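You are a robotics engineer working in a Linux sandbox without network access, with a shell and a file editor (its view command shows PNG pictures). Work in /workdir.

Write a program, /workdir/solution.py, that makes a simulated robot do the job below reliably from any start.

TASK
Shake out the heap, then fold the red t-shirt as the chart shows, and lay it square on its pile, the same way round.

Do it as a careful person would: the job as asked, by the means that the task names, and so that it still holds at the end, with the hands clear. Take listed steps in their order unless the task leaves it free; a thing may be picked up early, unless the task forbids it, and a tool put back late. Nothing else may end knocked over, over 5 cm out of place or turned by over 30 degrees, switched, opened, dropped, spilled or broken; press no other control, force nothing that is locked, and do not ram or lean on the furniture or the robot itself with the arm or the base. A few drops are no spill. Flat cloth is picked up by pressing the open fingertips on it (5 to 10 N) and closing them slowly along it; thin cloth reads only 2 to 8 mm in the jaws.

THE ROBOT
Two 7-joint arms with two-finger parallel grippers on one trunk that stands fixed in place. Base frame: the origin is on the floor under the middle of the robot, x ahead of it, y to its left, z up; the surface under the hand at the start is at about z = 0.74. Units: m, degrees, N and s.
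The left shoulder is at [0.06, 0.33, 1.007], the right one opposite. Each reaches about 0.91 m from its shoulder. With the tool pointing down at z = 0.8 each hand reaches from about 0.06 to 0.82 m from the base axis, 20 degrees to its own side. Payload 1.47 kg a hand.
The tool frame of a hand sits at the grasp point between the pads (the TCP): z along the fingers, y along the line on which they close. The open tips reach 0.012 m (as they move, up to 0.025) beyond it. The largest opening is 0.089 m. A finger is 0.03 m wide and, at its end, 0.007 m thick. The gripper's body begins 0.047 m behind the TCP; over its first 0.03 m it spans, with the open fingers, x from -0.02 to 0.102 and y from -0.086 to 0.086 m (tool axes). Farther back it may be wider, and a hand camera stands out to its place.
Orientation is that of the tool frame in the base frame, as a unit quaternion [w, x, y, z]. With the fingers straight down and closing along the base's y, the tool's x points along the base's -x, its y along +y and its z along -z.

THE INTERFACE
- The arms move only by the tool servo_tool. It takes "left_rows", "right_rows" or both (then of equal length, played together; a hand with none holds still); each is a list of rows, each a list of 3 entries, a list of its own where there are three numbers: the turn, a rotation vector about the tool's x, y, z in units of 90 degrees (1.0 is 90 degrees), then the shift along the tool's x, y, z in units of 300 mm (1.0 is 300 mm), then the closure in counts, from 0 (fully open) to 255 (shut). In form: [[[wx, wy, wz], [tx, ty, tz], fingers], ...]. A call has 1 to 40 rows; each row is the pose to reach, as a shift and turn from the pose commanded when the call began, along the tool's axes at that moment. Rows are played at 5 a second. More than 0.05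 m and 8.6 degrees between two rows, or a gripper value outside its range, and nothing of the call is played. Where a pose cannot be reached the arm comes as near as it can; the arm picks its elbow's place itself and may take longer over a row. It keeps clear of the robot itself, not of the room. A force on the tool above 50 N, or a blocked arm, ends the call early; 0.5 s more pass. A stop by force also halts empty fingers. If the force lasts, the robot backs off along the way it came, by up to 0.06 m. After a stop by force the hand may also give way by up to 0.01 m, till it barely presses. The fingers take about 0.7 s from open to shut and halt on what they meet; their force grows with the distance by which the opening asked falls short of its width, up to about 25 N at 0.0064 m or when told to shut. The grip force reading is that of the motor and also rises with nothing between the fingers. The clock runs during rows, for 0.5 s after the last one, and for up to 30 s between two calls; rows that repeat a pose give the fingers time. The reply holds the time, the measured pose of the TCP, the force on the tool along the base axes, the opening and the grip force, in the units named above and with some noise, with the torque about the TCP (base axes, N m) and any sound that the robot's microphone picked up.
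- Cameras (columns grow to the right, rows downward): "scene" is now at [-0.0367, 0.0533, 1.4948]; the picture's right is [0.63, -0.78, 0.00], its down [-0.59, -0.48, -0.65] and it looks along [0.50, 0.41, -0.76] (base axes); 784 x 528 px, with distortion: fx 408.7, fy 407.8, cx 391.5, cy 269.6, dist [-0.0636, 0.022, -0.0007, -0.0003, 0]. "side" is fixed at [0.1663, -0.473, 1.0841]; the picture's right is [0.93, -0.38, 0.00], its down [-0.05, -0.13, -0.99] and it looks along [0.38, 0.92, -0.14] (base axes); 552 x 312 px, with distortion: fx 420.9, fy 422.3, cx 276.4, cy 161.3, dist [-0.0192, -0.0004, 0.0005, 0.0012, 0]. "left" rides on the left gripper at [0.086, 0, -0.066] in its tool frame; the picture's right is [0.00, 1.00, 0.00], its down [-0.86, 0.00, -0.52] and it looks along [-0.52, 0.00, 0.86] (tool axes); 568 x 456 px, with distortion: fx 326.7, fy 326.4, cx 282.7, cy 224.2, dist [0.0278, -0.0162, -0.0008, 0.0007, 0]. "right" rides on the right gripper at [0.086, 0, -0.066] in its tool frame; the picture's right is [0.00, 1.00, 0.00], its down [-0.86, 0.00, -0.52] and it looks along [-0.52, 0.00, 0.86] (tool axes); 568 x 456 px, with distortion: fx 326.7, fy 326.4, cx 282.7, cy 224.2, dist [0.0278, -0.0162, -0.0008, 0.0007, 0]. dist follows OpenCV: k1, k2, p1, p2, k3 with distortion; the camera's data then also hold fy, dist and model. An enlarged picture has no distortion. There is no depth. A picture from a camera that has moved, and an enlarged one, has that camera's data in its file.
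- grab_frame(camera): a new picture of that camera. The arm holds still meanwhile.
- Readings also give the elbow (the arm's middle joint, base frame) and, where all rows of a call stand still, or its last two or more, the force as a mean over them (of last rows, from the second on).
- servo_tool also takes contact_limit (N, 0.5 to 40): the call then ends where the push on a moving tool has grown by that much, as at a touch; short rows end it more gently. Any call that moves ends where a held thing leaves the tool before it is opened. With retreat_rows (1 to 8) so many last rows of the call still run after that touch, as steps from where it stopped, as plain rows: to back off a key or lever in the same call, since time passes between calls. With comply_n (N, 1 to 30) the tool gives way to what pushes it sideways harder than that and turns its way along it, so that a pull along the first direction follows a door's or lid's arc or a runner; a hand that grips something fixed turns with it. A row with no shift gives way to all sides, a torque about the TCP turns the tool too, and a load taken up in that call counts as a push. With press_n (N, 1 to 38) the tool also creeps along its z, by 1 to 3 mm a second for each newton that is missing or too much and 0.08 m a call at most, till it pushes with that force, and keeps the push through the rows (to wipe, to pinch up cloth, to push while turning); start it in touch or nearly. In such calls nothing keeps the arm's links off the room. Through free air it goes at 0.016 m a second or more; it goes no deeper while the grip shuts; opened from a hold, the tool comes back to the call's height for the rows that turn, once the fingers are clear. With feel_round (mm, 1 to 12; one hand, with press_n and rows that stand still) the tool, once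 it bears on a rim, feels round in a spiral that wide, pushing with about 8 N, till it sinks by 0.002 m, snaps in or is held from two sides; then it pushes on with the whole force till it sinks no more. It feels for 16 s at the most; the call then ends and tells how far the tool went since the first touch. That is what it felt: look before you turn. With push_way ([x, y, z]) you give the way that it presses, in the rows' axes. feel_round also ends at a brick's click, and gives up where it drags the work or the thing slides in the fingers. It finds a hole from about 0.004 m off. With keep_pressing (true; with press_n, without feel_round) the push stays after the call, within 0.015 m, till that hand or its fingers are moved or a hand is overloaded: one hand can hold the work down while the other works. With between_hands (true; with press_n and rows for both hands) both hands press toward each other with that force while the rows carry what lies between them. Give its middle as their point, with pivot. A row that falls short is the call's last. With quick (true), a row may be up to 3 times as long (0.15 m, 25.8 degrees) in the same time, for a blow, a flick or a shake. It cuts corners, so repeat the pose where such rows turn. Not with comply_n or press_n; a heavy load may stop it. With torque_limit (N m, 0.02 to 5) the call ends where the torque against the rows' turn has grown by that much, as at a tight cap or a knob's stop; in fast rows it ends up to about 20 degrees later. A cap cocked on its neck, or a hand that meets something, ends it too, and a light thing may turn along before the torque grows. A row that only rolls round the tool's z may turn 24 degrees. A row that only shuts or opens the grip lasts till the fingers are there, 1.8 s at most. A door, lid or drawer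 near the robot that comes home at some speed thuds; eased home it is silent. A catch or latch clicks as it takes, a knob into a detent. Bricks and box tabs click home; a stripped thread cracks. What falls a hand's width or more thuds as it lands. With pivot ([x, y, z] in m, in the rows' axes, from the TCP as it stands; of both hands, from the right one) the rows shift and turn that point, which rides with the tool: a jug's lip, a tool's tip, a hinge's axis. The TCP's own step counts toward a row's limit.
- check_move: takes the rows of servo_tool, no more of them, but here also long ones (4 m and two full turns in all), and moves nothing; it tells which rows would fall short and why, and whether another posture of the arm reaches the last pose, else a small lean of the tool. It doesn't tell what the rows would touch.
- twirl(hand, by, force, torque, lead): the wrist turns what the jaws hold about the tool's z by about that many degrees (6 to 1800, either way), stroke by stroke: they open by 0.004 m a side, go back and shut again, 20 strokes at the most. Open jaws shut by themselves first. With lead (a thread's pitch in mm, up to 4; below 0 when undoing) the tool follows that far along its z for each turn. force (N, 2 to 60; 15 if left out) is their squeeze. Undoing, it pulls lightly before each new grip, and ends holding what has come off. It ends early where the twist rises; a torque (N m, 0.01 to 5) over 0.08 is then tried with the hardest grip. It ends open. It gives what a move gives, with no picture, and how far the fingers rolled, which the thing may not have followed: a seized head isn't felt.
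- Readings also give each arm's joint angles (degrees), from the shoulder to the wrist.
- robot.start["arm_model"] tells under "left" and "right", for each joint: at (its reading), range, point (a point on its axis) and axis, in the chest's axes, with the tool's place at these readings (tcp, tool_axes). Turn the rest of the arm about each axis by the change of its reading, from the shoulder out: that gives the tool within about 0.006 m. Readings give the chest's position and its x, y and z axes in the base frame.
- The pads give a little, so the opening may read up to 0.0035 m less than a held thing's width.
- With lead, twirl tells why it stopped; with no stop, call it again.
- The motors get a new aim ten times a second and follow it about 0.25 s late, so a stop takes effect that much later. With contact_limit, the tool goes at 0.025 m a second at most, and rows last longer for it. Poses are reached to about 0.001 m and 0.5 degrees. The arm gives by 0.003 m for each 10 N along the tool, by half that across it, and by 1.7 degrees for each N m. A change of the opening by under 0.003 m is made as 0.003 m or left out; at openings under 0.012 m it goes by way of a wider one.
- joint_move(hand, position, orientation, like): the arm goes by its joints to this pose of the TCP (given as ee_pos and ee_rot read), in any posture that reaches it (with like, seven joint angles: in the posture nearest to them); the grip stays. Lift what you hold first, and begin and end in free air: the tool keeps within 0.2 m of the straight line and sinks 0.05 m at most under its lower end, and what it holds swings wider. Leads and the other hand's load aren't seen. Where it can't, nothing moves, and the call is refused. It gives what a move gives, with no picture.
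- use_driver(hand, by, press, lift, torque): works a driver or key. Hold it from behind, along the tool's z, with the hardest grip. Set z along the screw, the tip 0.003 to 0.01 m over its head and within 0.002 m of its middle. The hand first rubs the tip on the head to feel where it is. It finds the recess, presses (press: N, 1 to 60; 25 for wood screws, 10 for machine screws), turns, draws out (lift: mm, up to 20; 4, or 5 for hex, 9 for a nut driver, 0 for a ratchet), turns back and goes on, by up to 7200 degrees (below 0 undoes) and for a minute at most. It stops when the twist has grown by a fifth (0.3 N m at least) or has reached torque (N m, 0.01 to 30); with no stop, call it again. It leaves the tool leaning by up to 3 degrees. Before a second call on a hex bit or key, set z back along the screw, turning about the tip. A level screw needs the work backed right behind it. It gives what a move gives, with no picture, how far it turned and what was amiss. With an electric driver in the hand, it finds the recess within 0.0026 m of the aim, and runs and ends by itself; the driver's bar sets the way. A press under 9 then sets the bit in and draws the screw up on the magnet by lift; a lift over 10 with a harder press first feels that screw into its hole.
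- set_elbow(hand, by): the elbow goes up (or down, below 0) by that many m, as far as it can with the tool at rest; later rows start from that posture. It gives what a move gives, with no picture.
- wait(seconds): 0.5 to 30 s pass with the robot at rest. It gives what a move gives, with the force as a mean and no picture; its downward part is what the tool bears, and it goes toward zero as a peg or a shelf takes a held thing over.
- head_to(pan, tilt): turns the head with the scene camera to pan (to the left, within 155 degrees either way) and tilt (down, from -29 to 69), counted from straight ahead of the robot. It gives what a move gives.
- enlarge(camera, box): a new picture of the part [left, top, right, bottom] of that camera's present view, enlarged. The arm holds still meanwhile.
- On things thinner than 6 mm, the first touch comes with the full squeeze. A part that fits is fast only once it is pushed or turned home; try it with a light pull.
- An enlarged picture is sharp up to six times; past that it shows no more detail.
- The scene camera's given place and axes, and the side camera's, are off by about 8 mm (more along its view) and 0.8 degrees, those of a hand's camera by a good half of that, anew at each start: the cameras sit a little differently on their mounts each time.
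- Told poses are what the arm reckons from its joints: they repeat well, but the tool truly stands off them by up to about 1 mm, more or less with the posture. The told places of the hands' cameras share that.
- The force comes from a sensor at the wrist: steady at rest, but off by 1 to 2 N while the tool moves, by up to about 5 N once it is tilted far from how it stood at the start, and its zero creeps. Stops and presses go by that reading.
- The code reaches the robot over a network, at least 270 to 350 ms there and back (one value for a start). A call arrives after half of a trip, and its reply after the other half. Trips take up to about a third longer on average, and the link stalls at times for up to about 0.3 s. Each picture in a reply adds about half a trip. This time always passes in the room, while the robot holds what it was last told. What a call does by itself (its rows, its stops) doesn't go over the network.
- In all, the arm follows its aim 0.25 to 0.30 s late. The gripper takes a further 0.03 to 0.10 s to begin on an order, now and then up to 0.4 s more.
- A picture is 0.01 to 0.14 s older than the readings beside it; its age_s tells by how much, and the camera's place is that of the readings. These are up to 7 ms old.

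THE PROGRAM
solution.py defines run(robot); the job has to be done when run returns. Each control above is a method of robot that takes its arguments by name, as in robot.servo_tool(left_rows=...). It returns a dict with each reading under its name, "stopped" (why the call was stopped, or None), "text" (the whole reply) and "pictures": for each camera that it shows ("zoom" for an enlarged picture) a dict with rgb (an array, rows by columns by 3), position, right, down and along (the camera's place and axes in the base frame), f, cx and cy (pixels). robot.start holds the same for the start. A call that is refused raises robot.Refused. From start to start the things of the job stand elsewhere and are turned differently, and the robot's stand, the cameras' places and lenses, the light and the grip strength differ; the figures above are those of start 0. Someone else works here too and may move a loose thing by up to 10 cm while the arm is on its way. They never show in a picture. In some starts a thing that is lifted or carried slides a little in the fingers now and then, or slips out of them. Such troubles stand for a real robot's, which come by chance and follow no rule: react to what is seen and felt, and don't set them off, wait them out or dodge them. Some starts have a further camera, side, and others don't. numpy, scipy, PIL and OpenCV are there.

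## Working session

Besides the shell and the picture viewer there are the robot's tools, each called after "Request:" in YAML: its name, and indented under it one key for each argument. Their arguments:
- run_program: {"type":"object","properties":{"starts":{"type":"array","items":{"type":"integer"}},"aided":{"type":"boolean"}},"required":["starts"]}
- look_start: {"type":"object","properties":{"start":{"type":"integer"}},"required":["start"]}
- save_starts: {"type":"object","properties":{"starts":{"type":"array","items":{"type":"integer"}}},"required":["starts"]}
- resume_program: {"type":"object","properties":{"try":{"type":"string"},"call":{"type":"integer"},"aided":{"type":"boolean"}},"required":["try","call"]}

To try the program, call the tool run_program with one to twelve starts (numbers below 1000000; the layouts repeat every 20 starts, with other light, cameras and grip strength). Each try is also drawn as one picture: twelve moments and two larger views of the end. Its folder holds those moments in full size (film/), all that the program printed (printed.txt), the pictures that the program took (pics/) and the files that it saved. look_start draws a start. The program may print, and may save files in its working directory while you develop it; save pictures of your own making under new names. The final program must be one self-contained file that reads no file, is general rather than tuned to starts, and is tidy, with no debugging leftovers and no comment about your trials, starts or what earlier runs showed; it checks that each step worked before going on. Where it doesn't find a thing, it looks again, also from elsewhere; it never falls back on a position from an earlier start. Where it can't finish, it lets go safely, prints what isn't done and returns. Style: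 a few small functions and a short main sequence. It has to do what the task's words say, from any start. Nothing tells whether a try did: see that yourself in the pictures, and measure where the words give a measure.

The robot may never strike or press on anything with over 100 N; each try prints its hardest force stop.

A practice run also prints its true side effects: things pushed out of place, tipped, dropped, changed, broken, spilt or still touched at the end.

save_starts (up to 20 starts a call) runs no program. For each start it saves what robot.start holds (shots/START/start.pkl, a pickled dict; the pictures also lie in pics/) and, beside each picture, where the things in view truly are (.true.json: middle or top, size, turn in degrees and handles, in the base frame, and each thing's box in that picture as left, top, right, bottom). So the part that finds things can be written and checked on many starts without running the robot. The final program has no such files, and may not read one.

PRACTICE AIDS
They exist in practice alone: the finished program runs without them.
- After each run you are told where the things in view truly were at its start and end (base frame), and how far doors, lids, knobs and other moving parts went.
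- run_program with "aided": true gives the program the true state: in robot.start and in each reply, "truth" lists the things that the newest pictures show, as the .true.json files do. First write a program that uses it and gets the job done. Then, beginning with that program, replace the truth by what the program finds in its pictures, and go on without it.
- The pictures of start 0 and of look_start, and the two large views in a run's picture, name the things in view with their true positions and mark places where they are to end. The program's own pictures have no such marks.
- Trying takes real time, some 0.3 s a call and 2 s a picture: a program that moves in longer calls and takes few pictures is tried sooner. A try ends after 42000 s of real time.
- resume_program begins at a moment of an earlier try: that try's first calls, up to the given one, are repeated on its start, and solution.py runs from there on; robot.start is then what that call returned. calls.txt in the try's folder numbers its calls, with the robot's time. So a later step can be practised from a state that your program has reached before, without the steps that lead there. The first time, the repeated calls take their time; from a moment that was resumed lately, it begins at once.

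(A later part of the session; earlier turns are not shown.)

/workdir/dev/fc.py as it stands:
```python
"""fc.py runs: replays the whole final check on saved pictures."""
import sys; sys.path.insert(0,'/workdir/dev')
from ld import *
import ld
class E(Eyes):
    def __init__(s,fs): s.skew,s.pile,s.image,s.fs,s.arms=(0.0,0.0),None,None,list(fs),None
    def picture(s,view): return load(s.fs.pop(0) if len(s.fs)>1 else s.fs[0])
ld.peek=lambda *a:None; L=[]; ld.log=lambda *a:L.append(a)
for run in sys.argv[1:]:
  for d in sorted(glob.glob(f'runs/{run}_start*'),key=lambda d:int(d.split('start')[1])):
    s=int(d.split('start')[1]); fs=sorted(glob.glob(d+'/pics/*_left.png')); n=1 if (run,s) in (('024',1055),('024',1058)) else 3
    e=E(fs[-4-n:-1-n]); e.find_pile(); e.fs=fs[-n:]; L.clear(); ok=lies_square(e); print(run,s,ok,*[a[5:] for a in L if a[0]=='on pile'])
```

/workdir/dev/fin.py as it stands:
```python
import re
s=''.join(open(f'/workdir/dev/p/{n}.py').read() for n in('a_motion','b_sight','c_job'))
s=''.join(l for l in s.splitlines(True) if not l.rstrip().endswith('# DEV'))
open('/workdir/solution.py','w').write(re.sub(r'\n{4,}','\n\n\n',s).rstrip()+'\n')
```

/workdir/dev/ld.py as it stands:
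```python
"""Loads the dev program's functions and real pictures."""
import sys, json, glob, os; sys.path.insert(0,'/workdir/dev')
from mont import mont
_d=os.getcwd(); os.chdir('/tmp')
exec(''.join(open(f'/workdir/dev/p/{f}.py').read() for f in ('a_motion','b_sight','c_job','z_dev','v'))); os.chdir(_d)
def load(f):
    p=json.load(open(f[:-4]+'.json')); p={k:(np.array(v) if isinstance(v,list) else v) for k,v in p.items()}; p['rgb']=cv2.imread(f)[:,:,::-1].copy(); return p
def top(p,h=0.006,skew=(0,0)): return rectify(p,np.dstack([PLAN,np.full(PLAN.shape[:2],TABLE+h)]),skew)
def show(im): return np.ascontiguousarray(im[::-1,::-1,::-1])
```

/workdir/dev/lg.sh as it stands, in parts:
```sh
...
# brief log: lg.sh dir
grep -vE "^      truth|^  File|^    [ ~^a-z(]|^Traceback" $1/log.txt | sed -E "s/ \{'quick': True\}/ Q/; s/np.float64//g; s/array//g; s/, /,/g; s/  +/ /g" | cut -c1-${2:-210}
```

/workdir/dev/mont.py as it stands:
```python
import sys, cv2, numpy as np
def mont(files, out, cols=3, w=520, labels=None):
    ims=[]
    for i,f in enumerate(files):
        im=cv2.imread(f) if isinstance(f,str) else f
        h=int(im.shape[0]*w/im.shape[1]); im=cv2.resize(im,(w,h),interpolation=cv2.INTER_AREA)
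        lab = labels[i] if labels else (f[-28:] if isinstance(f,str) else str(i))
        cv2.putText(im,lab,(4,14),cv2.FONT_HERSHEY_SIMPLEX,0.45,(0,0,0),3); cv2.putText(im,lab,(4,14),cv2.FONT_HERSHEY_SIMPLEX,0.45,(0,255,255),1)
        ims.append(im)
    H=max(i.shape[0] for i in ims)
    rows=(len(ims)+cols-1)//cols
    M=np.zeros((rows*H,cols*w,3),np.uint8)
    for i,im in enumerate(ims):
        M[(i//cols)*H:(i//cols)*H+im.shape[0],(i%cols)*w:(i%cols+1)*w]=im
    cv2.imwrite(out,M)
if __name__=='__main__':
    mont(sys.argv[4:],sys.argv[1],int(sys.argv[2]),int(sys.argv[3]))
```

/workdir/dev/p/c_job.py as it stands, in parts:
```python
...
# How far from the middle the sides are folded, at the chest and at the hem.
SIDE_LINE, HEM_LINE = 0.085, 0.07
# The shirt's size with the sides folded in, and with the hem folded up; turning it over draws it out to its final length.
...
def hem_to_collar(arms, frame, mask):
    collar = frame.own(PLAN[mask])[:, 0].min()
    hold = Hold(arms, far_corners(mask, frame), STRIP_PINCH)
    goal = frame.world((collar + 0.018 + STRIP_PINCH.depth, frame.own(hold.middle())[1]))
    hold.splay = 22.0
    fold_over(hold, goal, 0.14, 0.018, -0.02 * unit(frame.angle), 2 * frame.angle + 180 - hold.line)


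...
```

View /workdir/dev/m1.png

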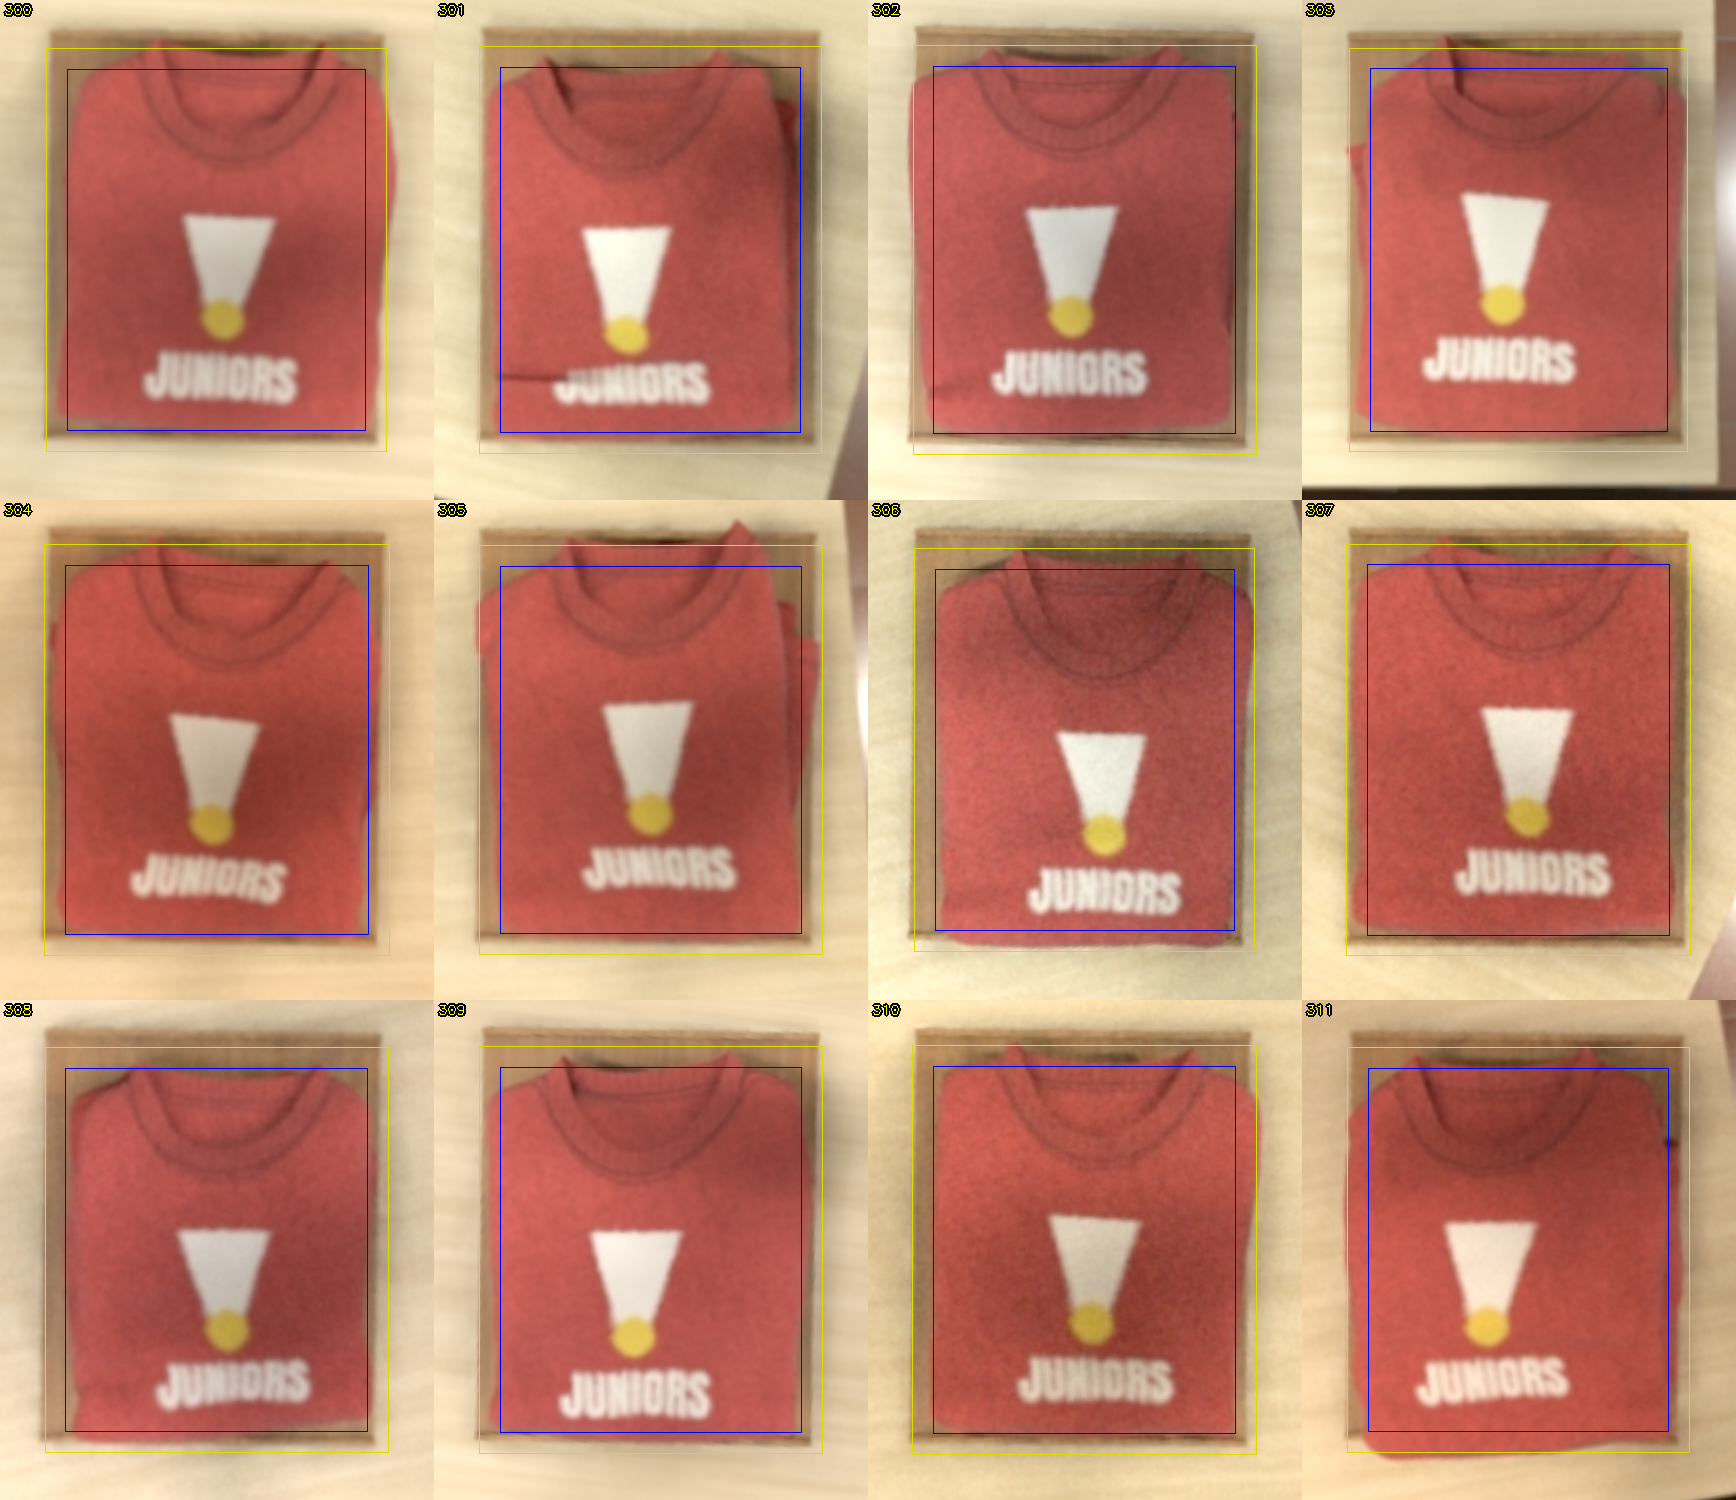

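```bash
cd /workdir; sed -i 's/SIDE_LINE, HEM_LINE = 0.085, 0.07$/SIDE_LINE, HEM_LINE = 0.084, 0.069/; s/collar + 0.018 + STRIP_PINCH.depth/collar + 0.01 + STRIP_PINCH.depth/' dev/p/c_job.py; python3 dev/fin.py; cp solution.py dev/old/final4.py; diff dev/old/final3.py solution.py; python3 -c "import solution; print('ok')"; rm -rf __pycache__
```

```text
755c755
< SIDE_LINE, HEM_LINE = 0.085, 0.07
---
> SIDE_LINE, HEM_LINE = 0.084, 0.069
841c841
<     goal = frame.world((collar + 0.018 + STRIP_PINCH.depth, frame.own(hold.middle())[1]))
---
>     goal = frame.world((collar + 0.01 + STRIP_PINCH.depth, frame.own(hold.middle())[1]))
ok
```

Request:
run_program:
  starts: [312,313,314,315,316,317,318,319,321,325,327,331]

```text
start 312: the program ran to its end; ended at 296 s after 146 calls; force stops 0; side effects: none; picture: runs/026_start312/film.png
truly, at the start (base frame, m): red t-shirt middle [0.437, 0.416, 0.772], its own corners (two of the hem, then the upper outer ends) [[0.516, 0.421, 0.741], [0.444, 0.412, 0.741], [0.387, 0.514, 0.741], [0.492, 0.339, 0.741]], the middle of its top edge [0.353, 0.438, 0.745], 20% lying open; folded red t-shirt middle [0.395, 0.065, 0.779], turned -92.0 degrees; folded red t-shirt middle [0.405, 0.066, 0.758], turned -95.0 degrees; shirt board middle [0.4, 0.07, 0.746], turned -93.0 degrees
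truly, at the end (base frame, m): red t-shirt middle [0.372, 0.073, 0.807], its own corners (two of the hem, then the upper outer ends) [[0.449, 0.126, 0.792], [0.409, 0.0, 0.802], [0.397, 0.094, 0.794], [0.414, 0.062, 0.818]], the middle of its top edge [0.504, 0.056, 0.791], 28% lying open; folded red t-shirt middle [0.394, 0.065, 0.779], turned -92.0 degrees

start 313: the program ran to its end; ended at 303 s after 143 calls; force stops 0; side effects: none; picture: runs/026_start313/film.png
truly, at the start (base frame, m): red t-shirt middle [0.437, 0.416, 0.772], its own corners (two of the hem, then the upper outer ends) [[0.516, 0.42, 0.741], [0.444, 0.411, 0.741], [0.388, 0.514, 0.741], [0.492, 0.339, 0.741]], the middle of its top edge [0.353, 0.438, 0.745], 20% lying open; folded red t-shirt middle [0.464, 0.084, 0.779], turned -80.0 degrees; folded red t-shirt middle [0.475, 0.095, 0.758], turned -83.0 degrees; shirt board middle [0.468, 0.089, 0.746], turned -82.0 degrees
truly, at the end (base frame, m): red t-shirt middle [0.456, 0.084, 0.803], its own corners (two of the hem, then the upper outer ends) [[0.531, 0.134, 0.798], [0.539, 0.049, 0.801], [0.479, 0.147, 0.802], [0.491, 0.069, 0.799]], the middle of its top edge [0.573, 0.105, 0.791], 28% lying open; folded red t-shirt middle [0.464, 0.084, 0.779], turned -80.0 degrees

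start 314: the program ran to its end; ended at 216 s after 105 calls; force stops 0; side effects: none; picture: runs/026_start314/film.png
truly, at the start (base frame, m): red t-shirt middle [0.443, 0.434, 0.772], its own corners (two of the hem, then the upper outer ends) [[0.364, 0.43, 0.741], [0.436, 0.439, 0.741], [0.492, 0.336, 0.741], [0.388, 0.511, 0.741]], the middle of its top edge [0.527, 0.412, 0.745], 20% lying open; folded red t-shirt middle [0.419, 0.039, 0.779], turned -87.0 degrees; folded red t-shirt middle [0.43, 0.045, 0.758], turned -90.0 degrees; shirt board middle [0.424, 0.044, 0.746], turned -88.0 degrees
truly, at the end (base frame, m): red t-shirt middle [0.415, 0.042, 0.806], its own corners (two of the hem, then the upper outer ends) [[0.502, 0.085, 0.791], [0.513, 0.001, 0.795], [0.433, 0.101, 0.8], [0.467, 0.038, 0.818]], the middle of its top edge [0.523, 0.03, 0.791], 25% lying open; folded red t-shirt middle [0.419, 0.039, 0.779], turned -87.0 degrees

start 315: the program ran to its end; ended at 283 s after 132 calls; force stops 0; side effects: none; picture: runs/026_start315/film.png
truly, at the start (base frame, m): red t-shirt middle [0.437, 0.416, 0.772], its own corners (two of the hem, then the upper outer ends) [[0.516, 0.421, 0.741], [0.444, 0.412, 0.741], [0.387, 0.514, 0.741], [0.492, 0.339, 0.741]], the middle of its top edge [0.353, 0.438, 0.745], 20% lying open; folded red t-shirt middle [0.495, 0.072, 0.779], turned -90.0 degrees; folded red t-shirt middle [0.505, 0.075, 0.758], turned -93.0 degrees; shirt board middle [0.501, 0.076, 0.746], turned -91.0 degrees
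truly, at the end (base frame, m): red t-shirt middle [0.485, 0.074, 0.803], its own corners (two of the hem, then the upper outer ends) [[0.561, 0.122, 0.791], [0.579, -0.025, 0.808], [0.485, 0.114, 0.807], [0.535, 0.041, 0.799]], the middle of its top edge [0.603, 0.074, 0.791], 29% lying open; folded red t-shirt middle [0.495, 0.072, 0.779], turned -90.0 degrees

start 316: the program ran to its end; ended at 225 s after 113 calls; force stops 0; side effects: none; picture: runs/026_start316/film.png
truly, at the start (base frame, m): red t-shirt middle [0.443, 0.434, 0.772], its own corners (two of the hem, then the upper outer ends) [[0.364, 0.43, 0.741], [0.436, 0.439, 0.741], [0.492, 0.336, 0.741], [0.388, 0.511, 0.741]], the middle of its top edge [0.527, 0.412, 0.745], 20% lying open; folded red t-shirt middle [0.357, 0.061, 0.779], turned -100.0 degrees; folded red t-shirt middle [0.366, 0.058, 0.758], turned -103.0 degrees; shirt board middle [0.363, 0.064, 0.746], turned -101.0 degrees
truly, at the end (base frame, m): red t-shirt middle [0.337, 0.07, 0.803], its own corners (two of the hem, then the upper outer ends) [[0.447, 0.09, 0.799], [0.423, -0.015, 0.8], [0.377, 0.115, 0.8], [0.36, 0.036, 0.808]], the middle of its top edge [0.449, 0.068, 0.795], 28% lying open; folded red t-shirt middle [0.357, 0.061, 0.779], turned -100.0 degrees

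start 317: the program ran to its end; ended at 270 s after 127 calls; force stops 0; side effects: none; picture: runs/026_start317/film.png
truly, at the start (base frame, m): red t-shirt middle [0.437, 0.416, 0.772], its own corners (two of the hem, then the upper outer ends) [[0.516, 0.42, 0.741], [0.444, 0.411, 0.741], [0.388, 0.514, 0.741], [0.492, 0.339, 0.741]], the middle of its top edge [0.353, 0.438, 0.745], 20% lying open; folded red t-shirt middle [0.468, 0.071, 0.779], turned -92.0 degrees; folded red t-shirt middle [0.478, 0.073, 0.758], turned -94.0 degrees; shirt board middle [0.473, 0.076, 0.746], turned -93.0 degrees
truly, at the end (base frame, m): red t-shirt middle [0.457, 0.072, 0.804], its own corners (two of the hem, then the upper outer ends) [[0.543, 0.1, 0.807], [0.548, 0.045, 0.81], [0.496, 0.107, 0.8], [0.477, 0.058, 0.823]], the middle of its top edge [0.569, 0.063, 0.791], 26% lying open; folded red t-shirt middle [0.468, 0.071, 0.779], turned -92.0 degrees

start 318: the program ran to its end; ended at 221 s after 109 calls; force stops 0; side effects: none; picture: runs/026_start318/film.png
truly, at the start (base frame, m): red t-shirt middle [0.443, 0.434, 0.772], its own corners (two of the hem, then the upper outer ends) [[0.364, 0.43, 0.741], [0.436, 0.439, 0.741], [0.492, 0.336, 0.741], [0.388, 0.511, 0.741]], the middle of its top edge [0.527, 0.412, 0.745], 20% lying open; folded red t-shirt middle [0.426, 0.069, 0.779], turned -77.0 degrees; folded red t-shirt middle [0.437, 0.081, 0.758], turned -80.0 degrees; shirt board middle [0.43, 0.074, 0.746], turned -78.0 degrees
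truly, at the end (base frame, m): red t-shirt middle [0.417, 0.069, 0.803], its own corners (two of the hem, then the upper outer ends) [[0.481, 0.131, 0.796], [0.498, 0.035, 0.798], [0.44, 0.128, 0.801], [0.469, 0.042, 0.803]], the middle of its top edge [0.538, 0.082, 0.791], 28% lying open; folded red t-shirt middle [0.426, 0.069, 0.779], turned -77.0 degrees

start 319: the program ran to its end; ended at 282 s after 129 calls; force stops 0; side effects: none; picture: runs/026_start319/film.png
truly, at the start (base frame, m): red t-shirt middle [0.437, 0.416, 0.772], its own corners (two of the hem, then the upper outer ends) [[0.516, 0.421, 0.741], [0.444, 0.412, 0.741], [0.387, 0.514, 0.741], [0.492, 0.339, 0.741]], the middle of its top edge [0.353, 0.438, 0.745], 20% lying open; folded red t-shirt middle [0.482, 0.055, 0.779], turned -86.0 degrees; folded red t-shirt middle [0.495, 0.062, 0.758], turned -88.0 degrees; shirt board middle [0.487, 0.06, 0.746], turned -87.0 degrees
truly, at the end (base frame, m): red t-shirt middle [0.473, 0.06, 0.805], its own corners (two of the hem, then the upper outer ends) [[0.562, 0.088, 0.796], [0.562, 0.002, 0.796], [0.482, 0.112, 0.802], [0.512, 0.063, 0.819]], the middle of its top edge [0.582, 0.085, 0.791], 27% lying open; folded red t-shirt middle [0.482, 0.055, 0.779], turned -86.0 degrees

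start 321: the program ran to its end; ended at 228 s after 108 calls; force stops 0; side effects: none; picture: runs/026_start321/film.png
truly, at the start (base frame, m): red t-shirt middle [0.443, 0.434, 0.772], its own corners (two of the hem, then the upper outer ends) [[0.364, 0.43, 0.741], [0.436, 0.439, 0.741], [0.492, 0.336, 0.741], [0.388, 0.511, 0.741]], the middle of its top edge [0.527, 0.412, 0.745], 20% lying open; folded red t-shirt middle [0.392, 0.055, 0.779], turned -74.0 degrees; folded red t-shirt middle [0.402, 0.067, 0.758], turned -77.0 degrees; shirt board middle [0.396, 0.061, 0.746], turned -75.0 degrees
truly, at the end (base frame, m): red t-shirt middle [0.381, 0.056, 0.804], its own corners (two of the hem, then the upper outer ends) [[0.436, 0.133, 0.791], [0.473, 0.017, 0.794], [0.398, 0.113, 0.808], [0.432, 0.04, 0.808]], the middle of its top edge [0.493, 0.087, 0.791], 27% lying open; folded red t-shirt middle [0.392, 0.055, 0.779], turned -74.0 degrees

start 325: the program ran to its end; ended at 227 s after 114 calls; force stops 0; side effects: none; picture: runs/026_start325/film.png
truly, at the start (base frame, m): red t-shirt middle [0.443, 0.434, 0.772], its own corners (two of the hem, then the upper outer ends) [[0.364, 0.43, 0.741], [0.436, 0.439, 0.741], [0.492, 0.336, 0.741], [0.388, 0.511, 0.741]], the middle of its top edge [0.527, 0.412, 0.745], 20% lying open; folded red t-shirt middle [0.455, 0.039, 0.779], turned -94.0 degrees; folded red t-shirt middle [0.465, 0.039, 0.758], turned -97.0 degrees; shirt board middle [0.46, 0.044, 0.746], turned -95.0 degrees
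truly, at the end (base frame, m): red t-shirt middle [0.448, 0.044, 0.804], its own corners (two of the hem, then the upper outer ends) [[0.531, 0.091, 0.801], [0.529, -0.012, 0.8], [0.446, 0.08, 0.808], [0.483, 0.005, 0.807]], the middle of its top edge [0.57, 0.024, 0.787], 27% lying open; folded red t-shirt middle [0.455, 0.039, 0.779], turned -94.0 degrees

start 327: the program ran to its end; ended at 244 s after 120 calls; force stops 0; side effects: none; picture: runs/026_start327/film.png
truly, at the start (base frame, m): red t-shirt middle [0.443, 0.434, 0.772], its own corners (two of the hem, then the upper outer ends) [[0.364, 0.43, 0.741], [0.436, 0.439, 0.741], [0.492, 0.336, 0.741], [0.388, 0.511, 0.741]], the middle of its top edge [0.527, 0.412, 0.745], 20% lying open; folded red t-shirt middle [0.456, 0.071, 0.779], turned -63.0 degrees; folded red t-shirt middle [0.463, 0.076, 0.758], turned -66.0 degrees; shirt board middle [0.458, 0.077, 0.746], turned -65.0 degrees
truly, at the end (base frame, m): red t-shirt middle [0.458, 0.075, 0.804], its own corners (two of the hem, then the upper outer ends) [[0.506, 0.135, 0.808], [0.575, 0.032, 0.795], [0.478, 0.116, 0.81], [0.509, 0.061, 0.809]], the middle of its top edge [0.554, 0.129, 0.79], 28% lying open; folded red t-shirt middle [0.456, 0.071, 0.779], turned -63.0 degrees

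start 331: the program ran to its end; ended at 209 s after 107 calls; force stops 0; side effects: none; picture: runs/026_start331/film.png
truly, at the start (base frame, m): red t-shirt middle [0.443, 0.434, 0.772], its own corners (two of the hem, then the upper outer ends) [[0.364, 0.43, 0.741], [0.436, 0.439, 0.741], [0.492, 0.336, 0.741], [0.388, 0.511, 0.741]], the middle of its top edge [0.527, 0.412, 0.745], 20% lying open; folded red t-shirt middle [0.381, 0.058, 0.779], turned -99.0 degrees; folded red t-shirt middle [0.39, 0.055, 0.758], turned -102.0 degrees; shirt board middle [0.386, 0.062, 0.746], turned -101.0 degrees
truly, at the end (base frame, m): red t-shirt middle [0.372, 0.061, 0.803], its own corners (two of the hem, then the upper outer ends) [[0.476, 0.092, 0.799], [0.432, 0.018, 0.798], [0.428, 0.077, 0.8], [0.421, 0.057, 0.812]], the middle of its top edge [0.484, 0.041, 0.791], 28% lying open; folded red t-shirt middle [0.381, 0.058, 0.779], turned -99.0 degrees
```

```bash
cd /workdir; diff solution.py dev/old/final4.py && echo same; cat runs/026_start*/printed.txt; python3 dev/fs.py 026 dev/m1.png; python3 dev/fc.py 026 | sed 's/np.float64//g; s/array//'
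```

```text
same
312 h 61 pile [217. 180.] | full [243. 199.] body [234. 188.] off [-10.   6.] | fold -130.0 collar 113.0 L 102/98/96 R 93/90/88 | ball [-48.  12.]
313 h 45 pile [218. 180.] | full [231. 193.] body [222. 187.] off [-1.  1.] | fold -113.0 collar 118.0 L 95/92/91 R 96/93/91 | ball [-46.  -6.]
314 h 36 pile [218. 181.] | full [224. 185.] body [212. 176.] off [-1.  0.] | fold -111.0 collar 113.0 L 94/92/92 R 96/90/89 | ball [-56.  -2.]
315 h 44 pile [219. 181.] | full [233. 209.] body [222. 197.] off [-3. -4.] | fold -116.0 collar 117.0 L 94/93/92 R 110/102/95 | ball [-49.   9.]
316 h 57 pile [216. 178.] | full [230. 202.] body [217. 192.] off [-10.   3.] | fold -122.0 collar 109.0 L 102/100/97 R 102/93/88 | ball [-68.  12.]
317 h 40 pile [219. 182.] | full [227. 190.] body [217. 181.] off [-5. -1.] | fold -116.0 collar 111.0 L 93/92/91 R 95/90/88 | ball [-56.  -7.]
318 h 49 pile [217. 179.] | full [236. 193.] body [224. 184.] off [-1.  1.] | fold -116.0 collar 120.0 L 94/92/91 R 98/93/90 | ball [-44.  -2.]
319 h 42 pile [221. 181.] | full [226. 199.] body [216. 188.] off [-3.  1.] | fold -112.0 collar 114.0 L 98/94/92 R 99/94/92 | ball [-54.  16.]
321 h 42 pile [218. 179.] | full [229. 192.] body [219. 182.] off [-5.  5.] | fold -116.0 collar 113.0 L 99/92/91 R 93/88/88 | ball [-49.  13.]
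325 h 45 pile [219. 180.] | full [236. 191.] body [225. 181.] off [1. 3.] | fold -114.0 collar 122.0 L 93/91/91 R 93/91/89 | ball [-47. -11.]
327 h 37 pile [218. 179.] | full [230. 200.] body [217. 186.] off [4. 1.] | fold -109.0 collar 122.0 L 98/92/89 R 100/92/89 | ball [-41.  13.]
331 h 44 pile [220. 181.] | full [229. 200.] body [216. 191.] off [-2.  0.] | fold -112.0 collar 117.0 L 99/94/92 R 101/95/91 | ball [-50.  -5.]
026 312 True ((0.019), 'ball', ([-0.048,  0.012]))
026 313 True ((0.008), 'ball', ([-0.046, -0.006]))
026 314 True ((0.004), 'ball', ([-0.056, -0.002]))
026 315 True ((0.021), 'ball', ([-0.049,  0.009]))
026 316 True ((0.017), 'ball', ([-0.068,  0.012]))
026 317 True ((0.004), 'ball', ([-0.056, -0.007]))
026 318 True ((0.008), 'ball', ([-0.044, -0.002]))
026 319 True ((0.011), 'ball', ([-0.054,  0.016]))
026 321 True ((0.008), 'ball', ([-0.049,  0.013]))
026 325 True ((0.008), 'ball', ([-0.047, -0.011]))
026 327 True ((0.012), 'ball', ([-0.041,  0.013]))
026 331 True ((0.014), 'ball', ([-0.05 , -0.005]))
```

View /workdir/dev/m1.png

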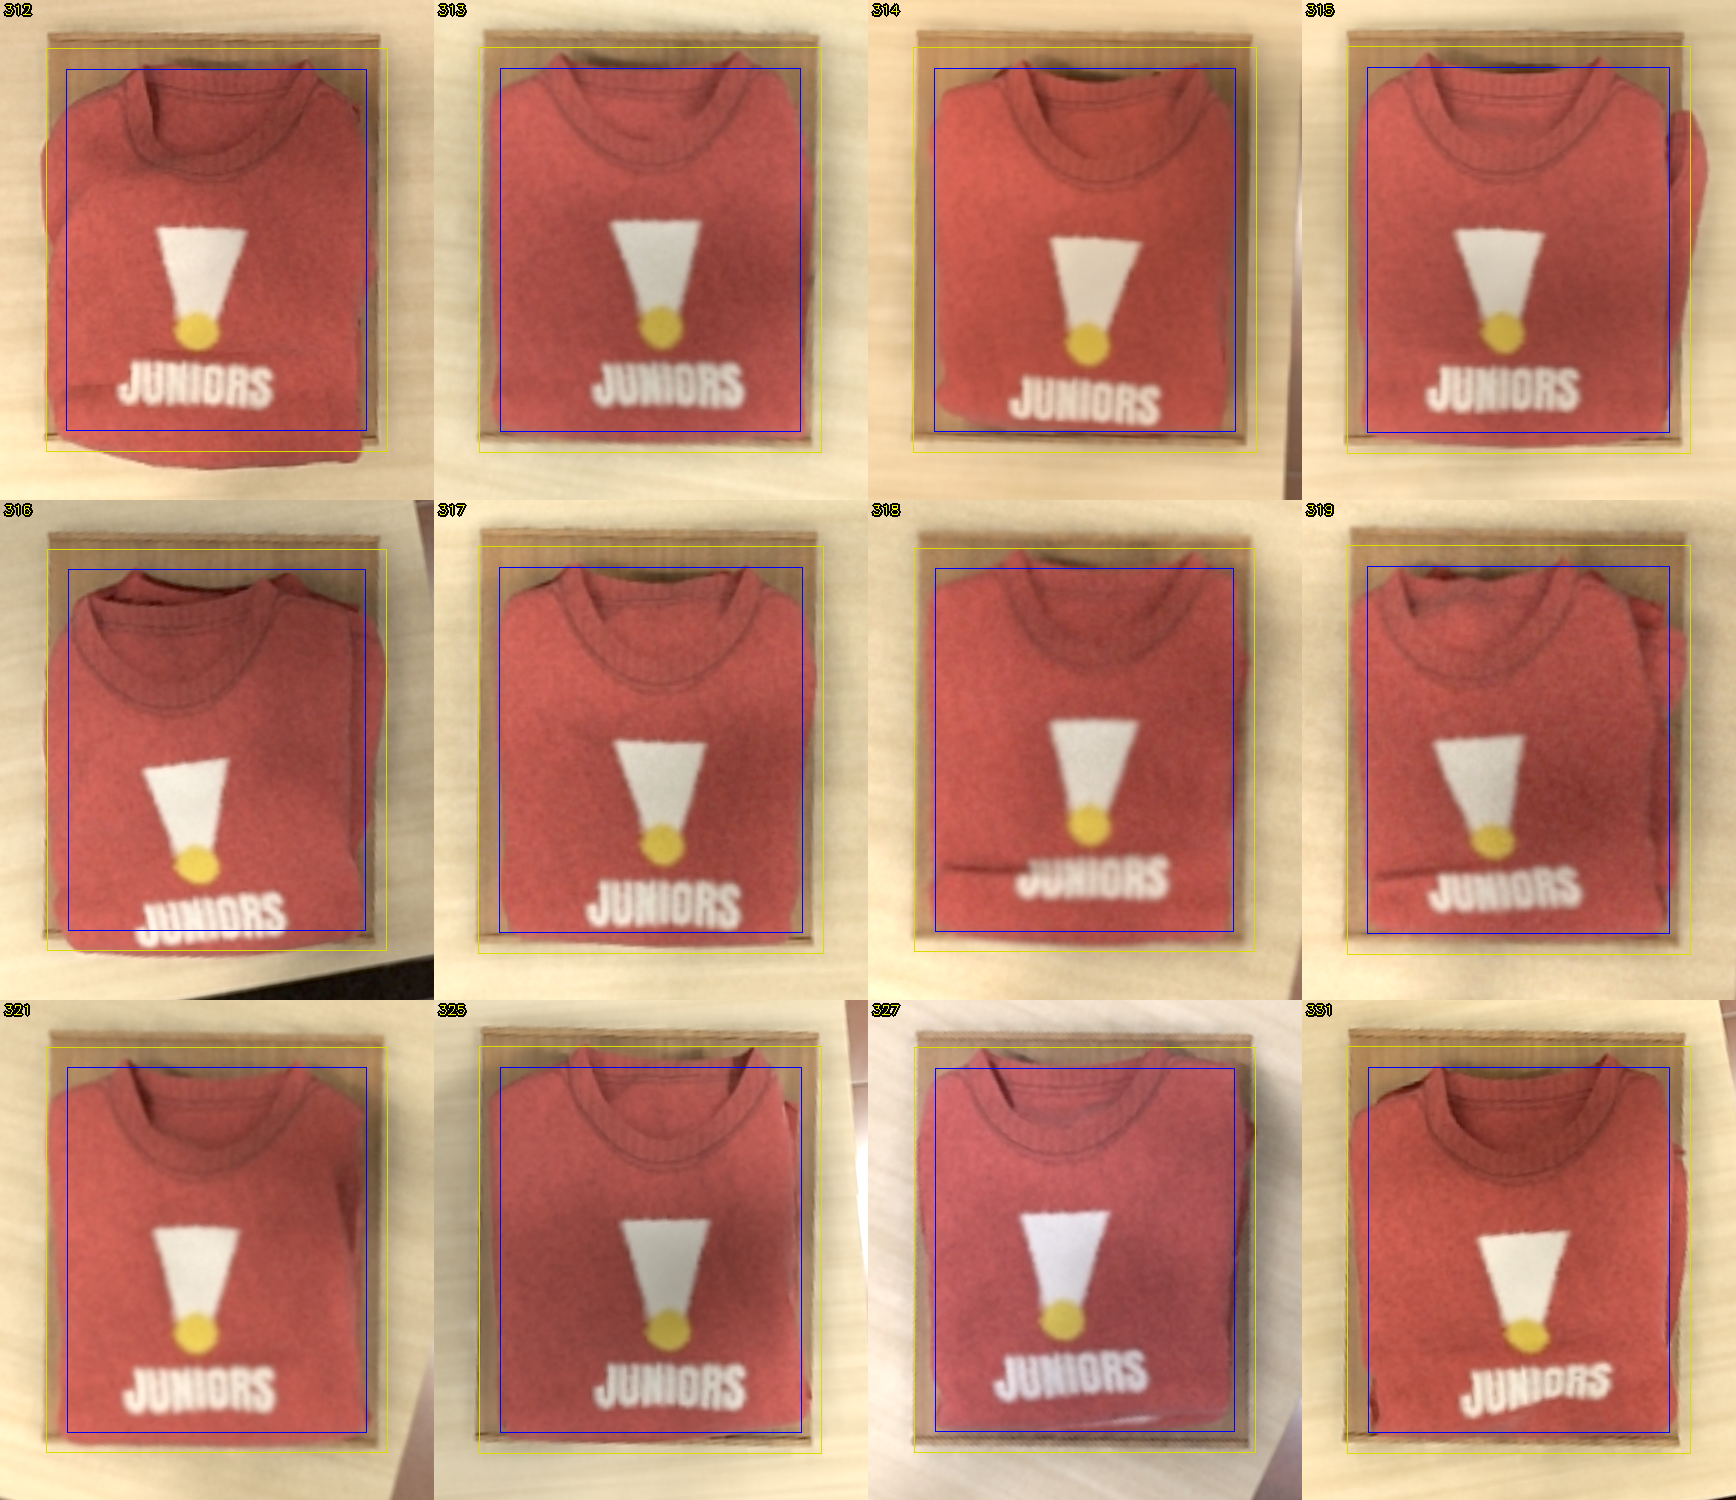

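```bash
cd /workdir; python3 - <<'E'
import sys; sys.path.insert(0,'/workdir/dev')
from ld import *
ims=[];labs=[]
for r,s,h in (('026',312,61),('026',316,57),('019',207,55),('026',315,44),('026',314,36),('025',308,28)):
    f=sorted(glob.glob(f'runs/{r}_start{s}/pics/*_left.png'))[1]; P=load(f); ims.append(P['rgb'][:,:,::-1].copy()); labs.append(f'{s} h{h}'); print(s,P['f'],P['cx'],P['cy'],P['rgb'].shape,P.get('dist'))
mont(ims,'dev/m1.png',3,568,labs)
E
```

```text
312 326.7 282.7 224.2 (456, 568, 3) [ 0.028 -0.016 -0.001  0.001  0.   ]
316 326.7 282.7 224.2 (456, 568, 3) [ 0.028 -0.016 -0.001  0.001  0.   ]
207 326.7 282.7 224.2 (456, 568, 3) [ 0.028 -0.016 -0.001  0.001  0.   ]
315 326.7 282.7 224.2 (456, 568, 3) [ 0.028 -0.016 -0.001  0.001  0.   ]
314 326.7 282.7 224.2 (456, 568, 3) [ 0.028 -0.016 -0.001  0.001  0.   ]
308 326.7 282.7 224.2 (456, 568, 3) [ 0.028 -0.016 -0.001  0.001  0.   ]
```

View /workdir/dev/m1.png

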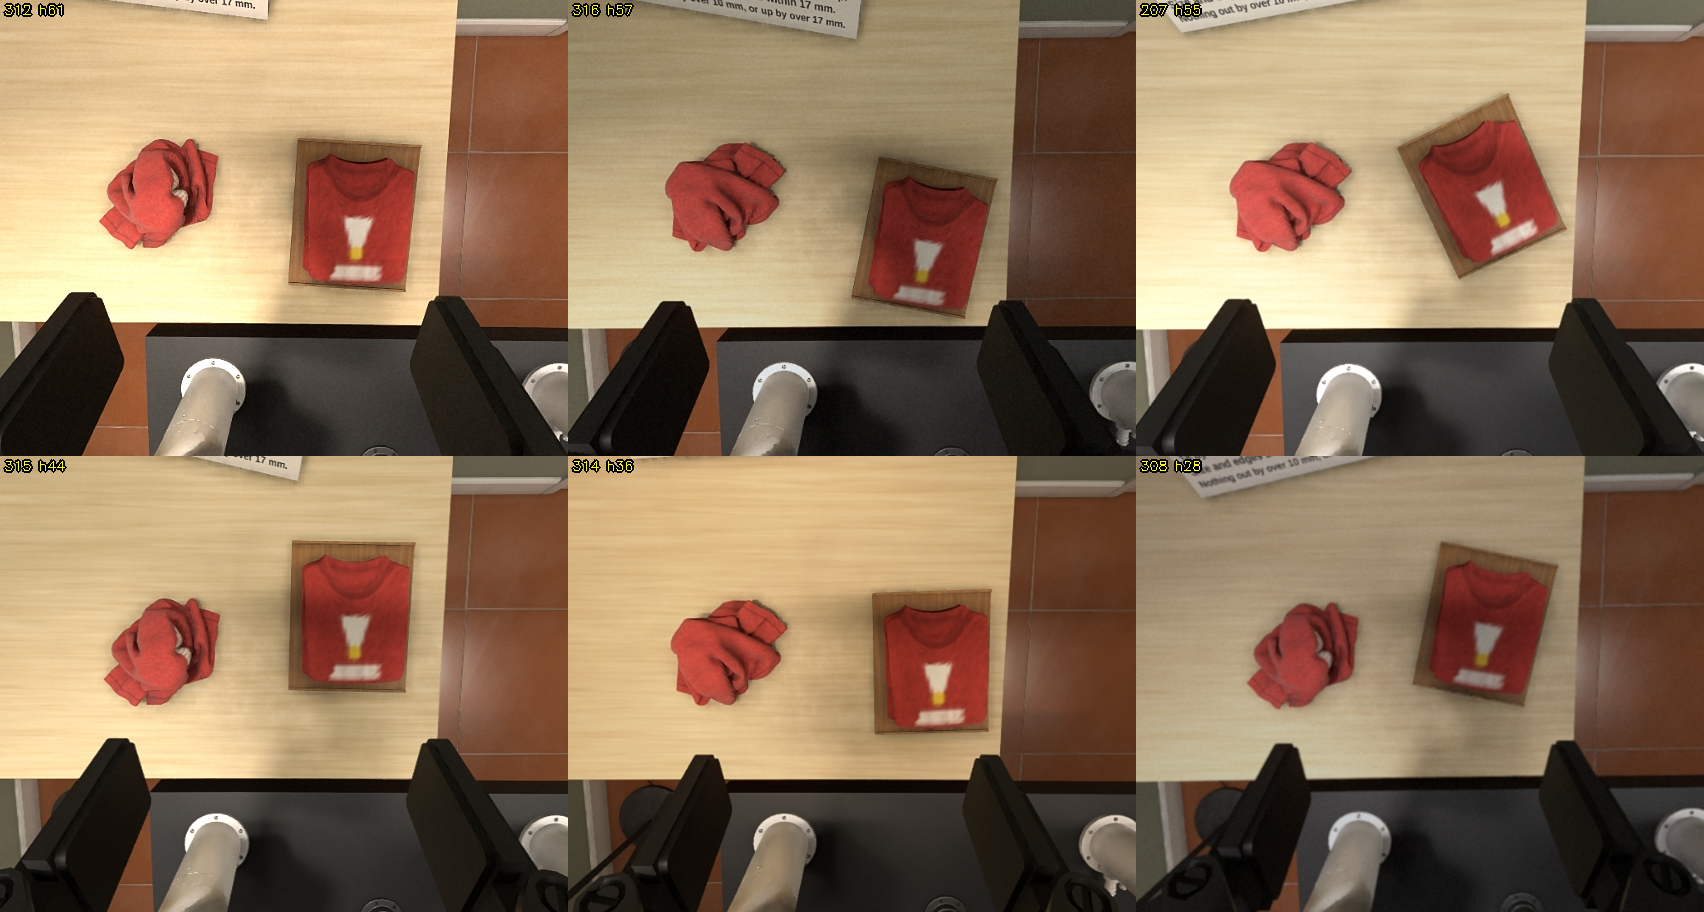

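```bash
cd /workdir; cmp solution.py dev/old/final4.py && echo same; wc solution.py; ls runs | tail -15
```

```text
same
  954  5526 44905 solution.py
025_start309
025_start310
025_start311
026_start312
026_start313
026_start314
026_start315
026_start316
026_start317
026_start318
026_start319
026_start321
026_start325
026_start327
026_start331
```

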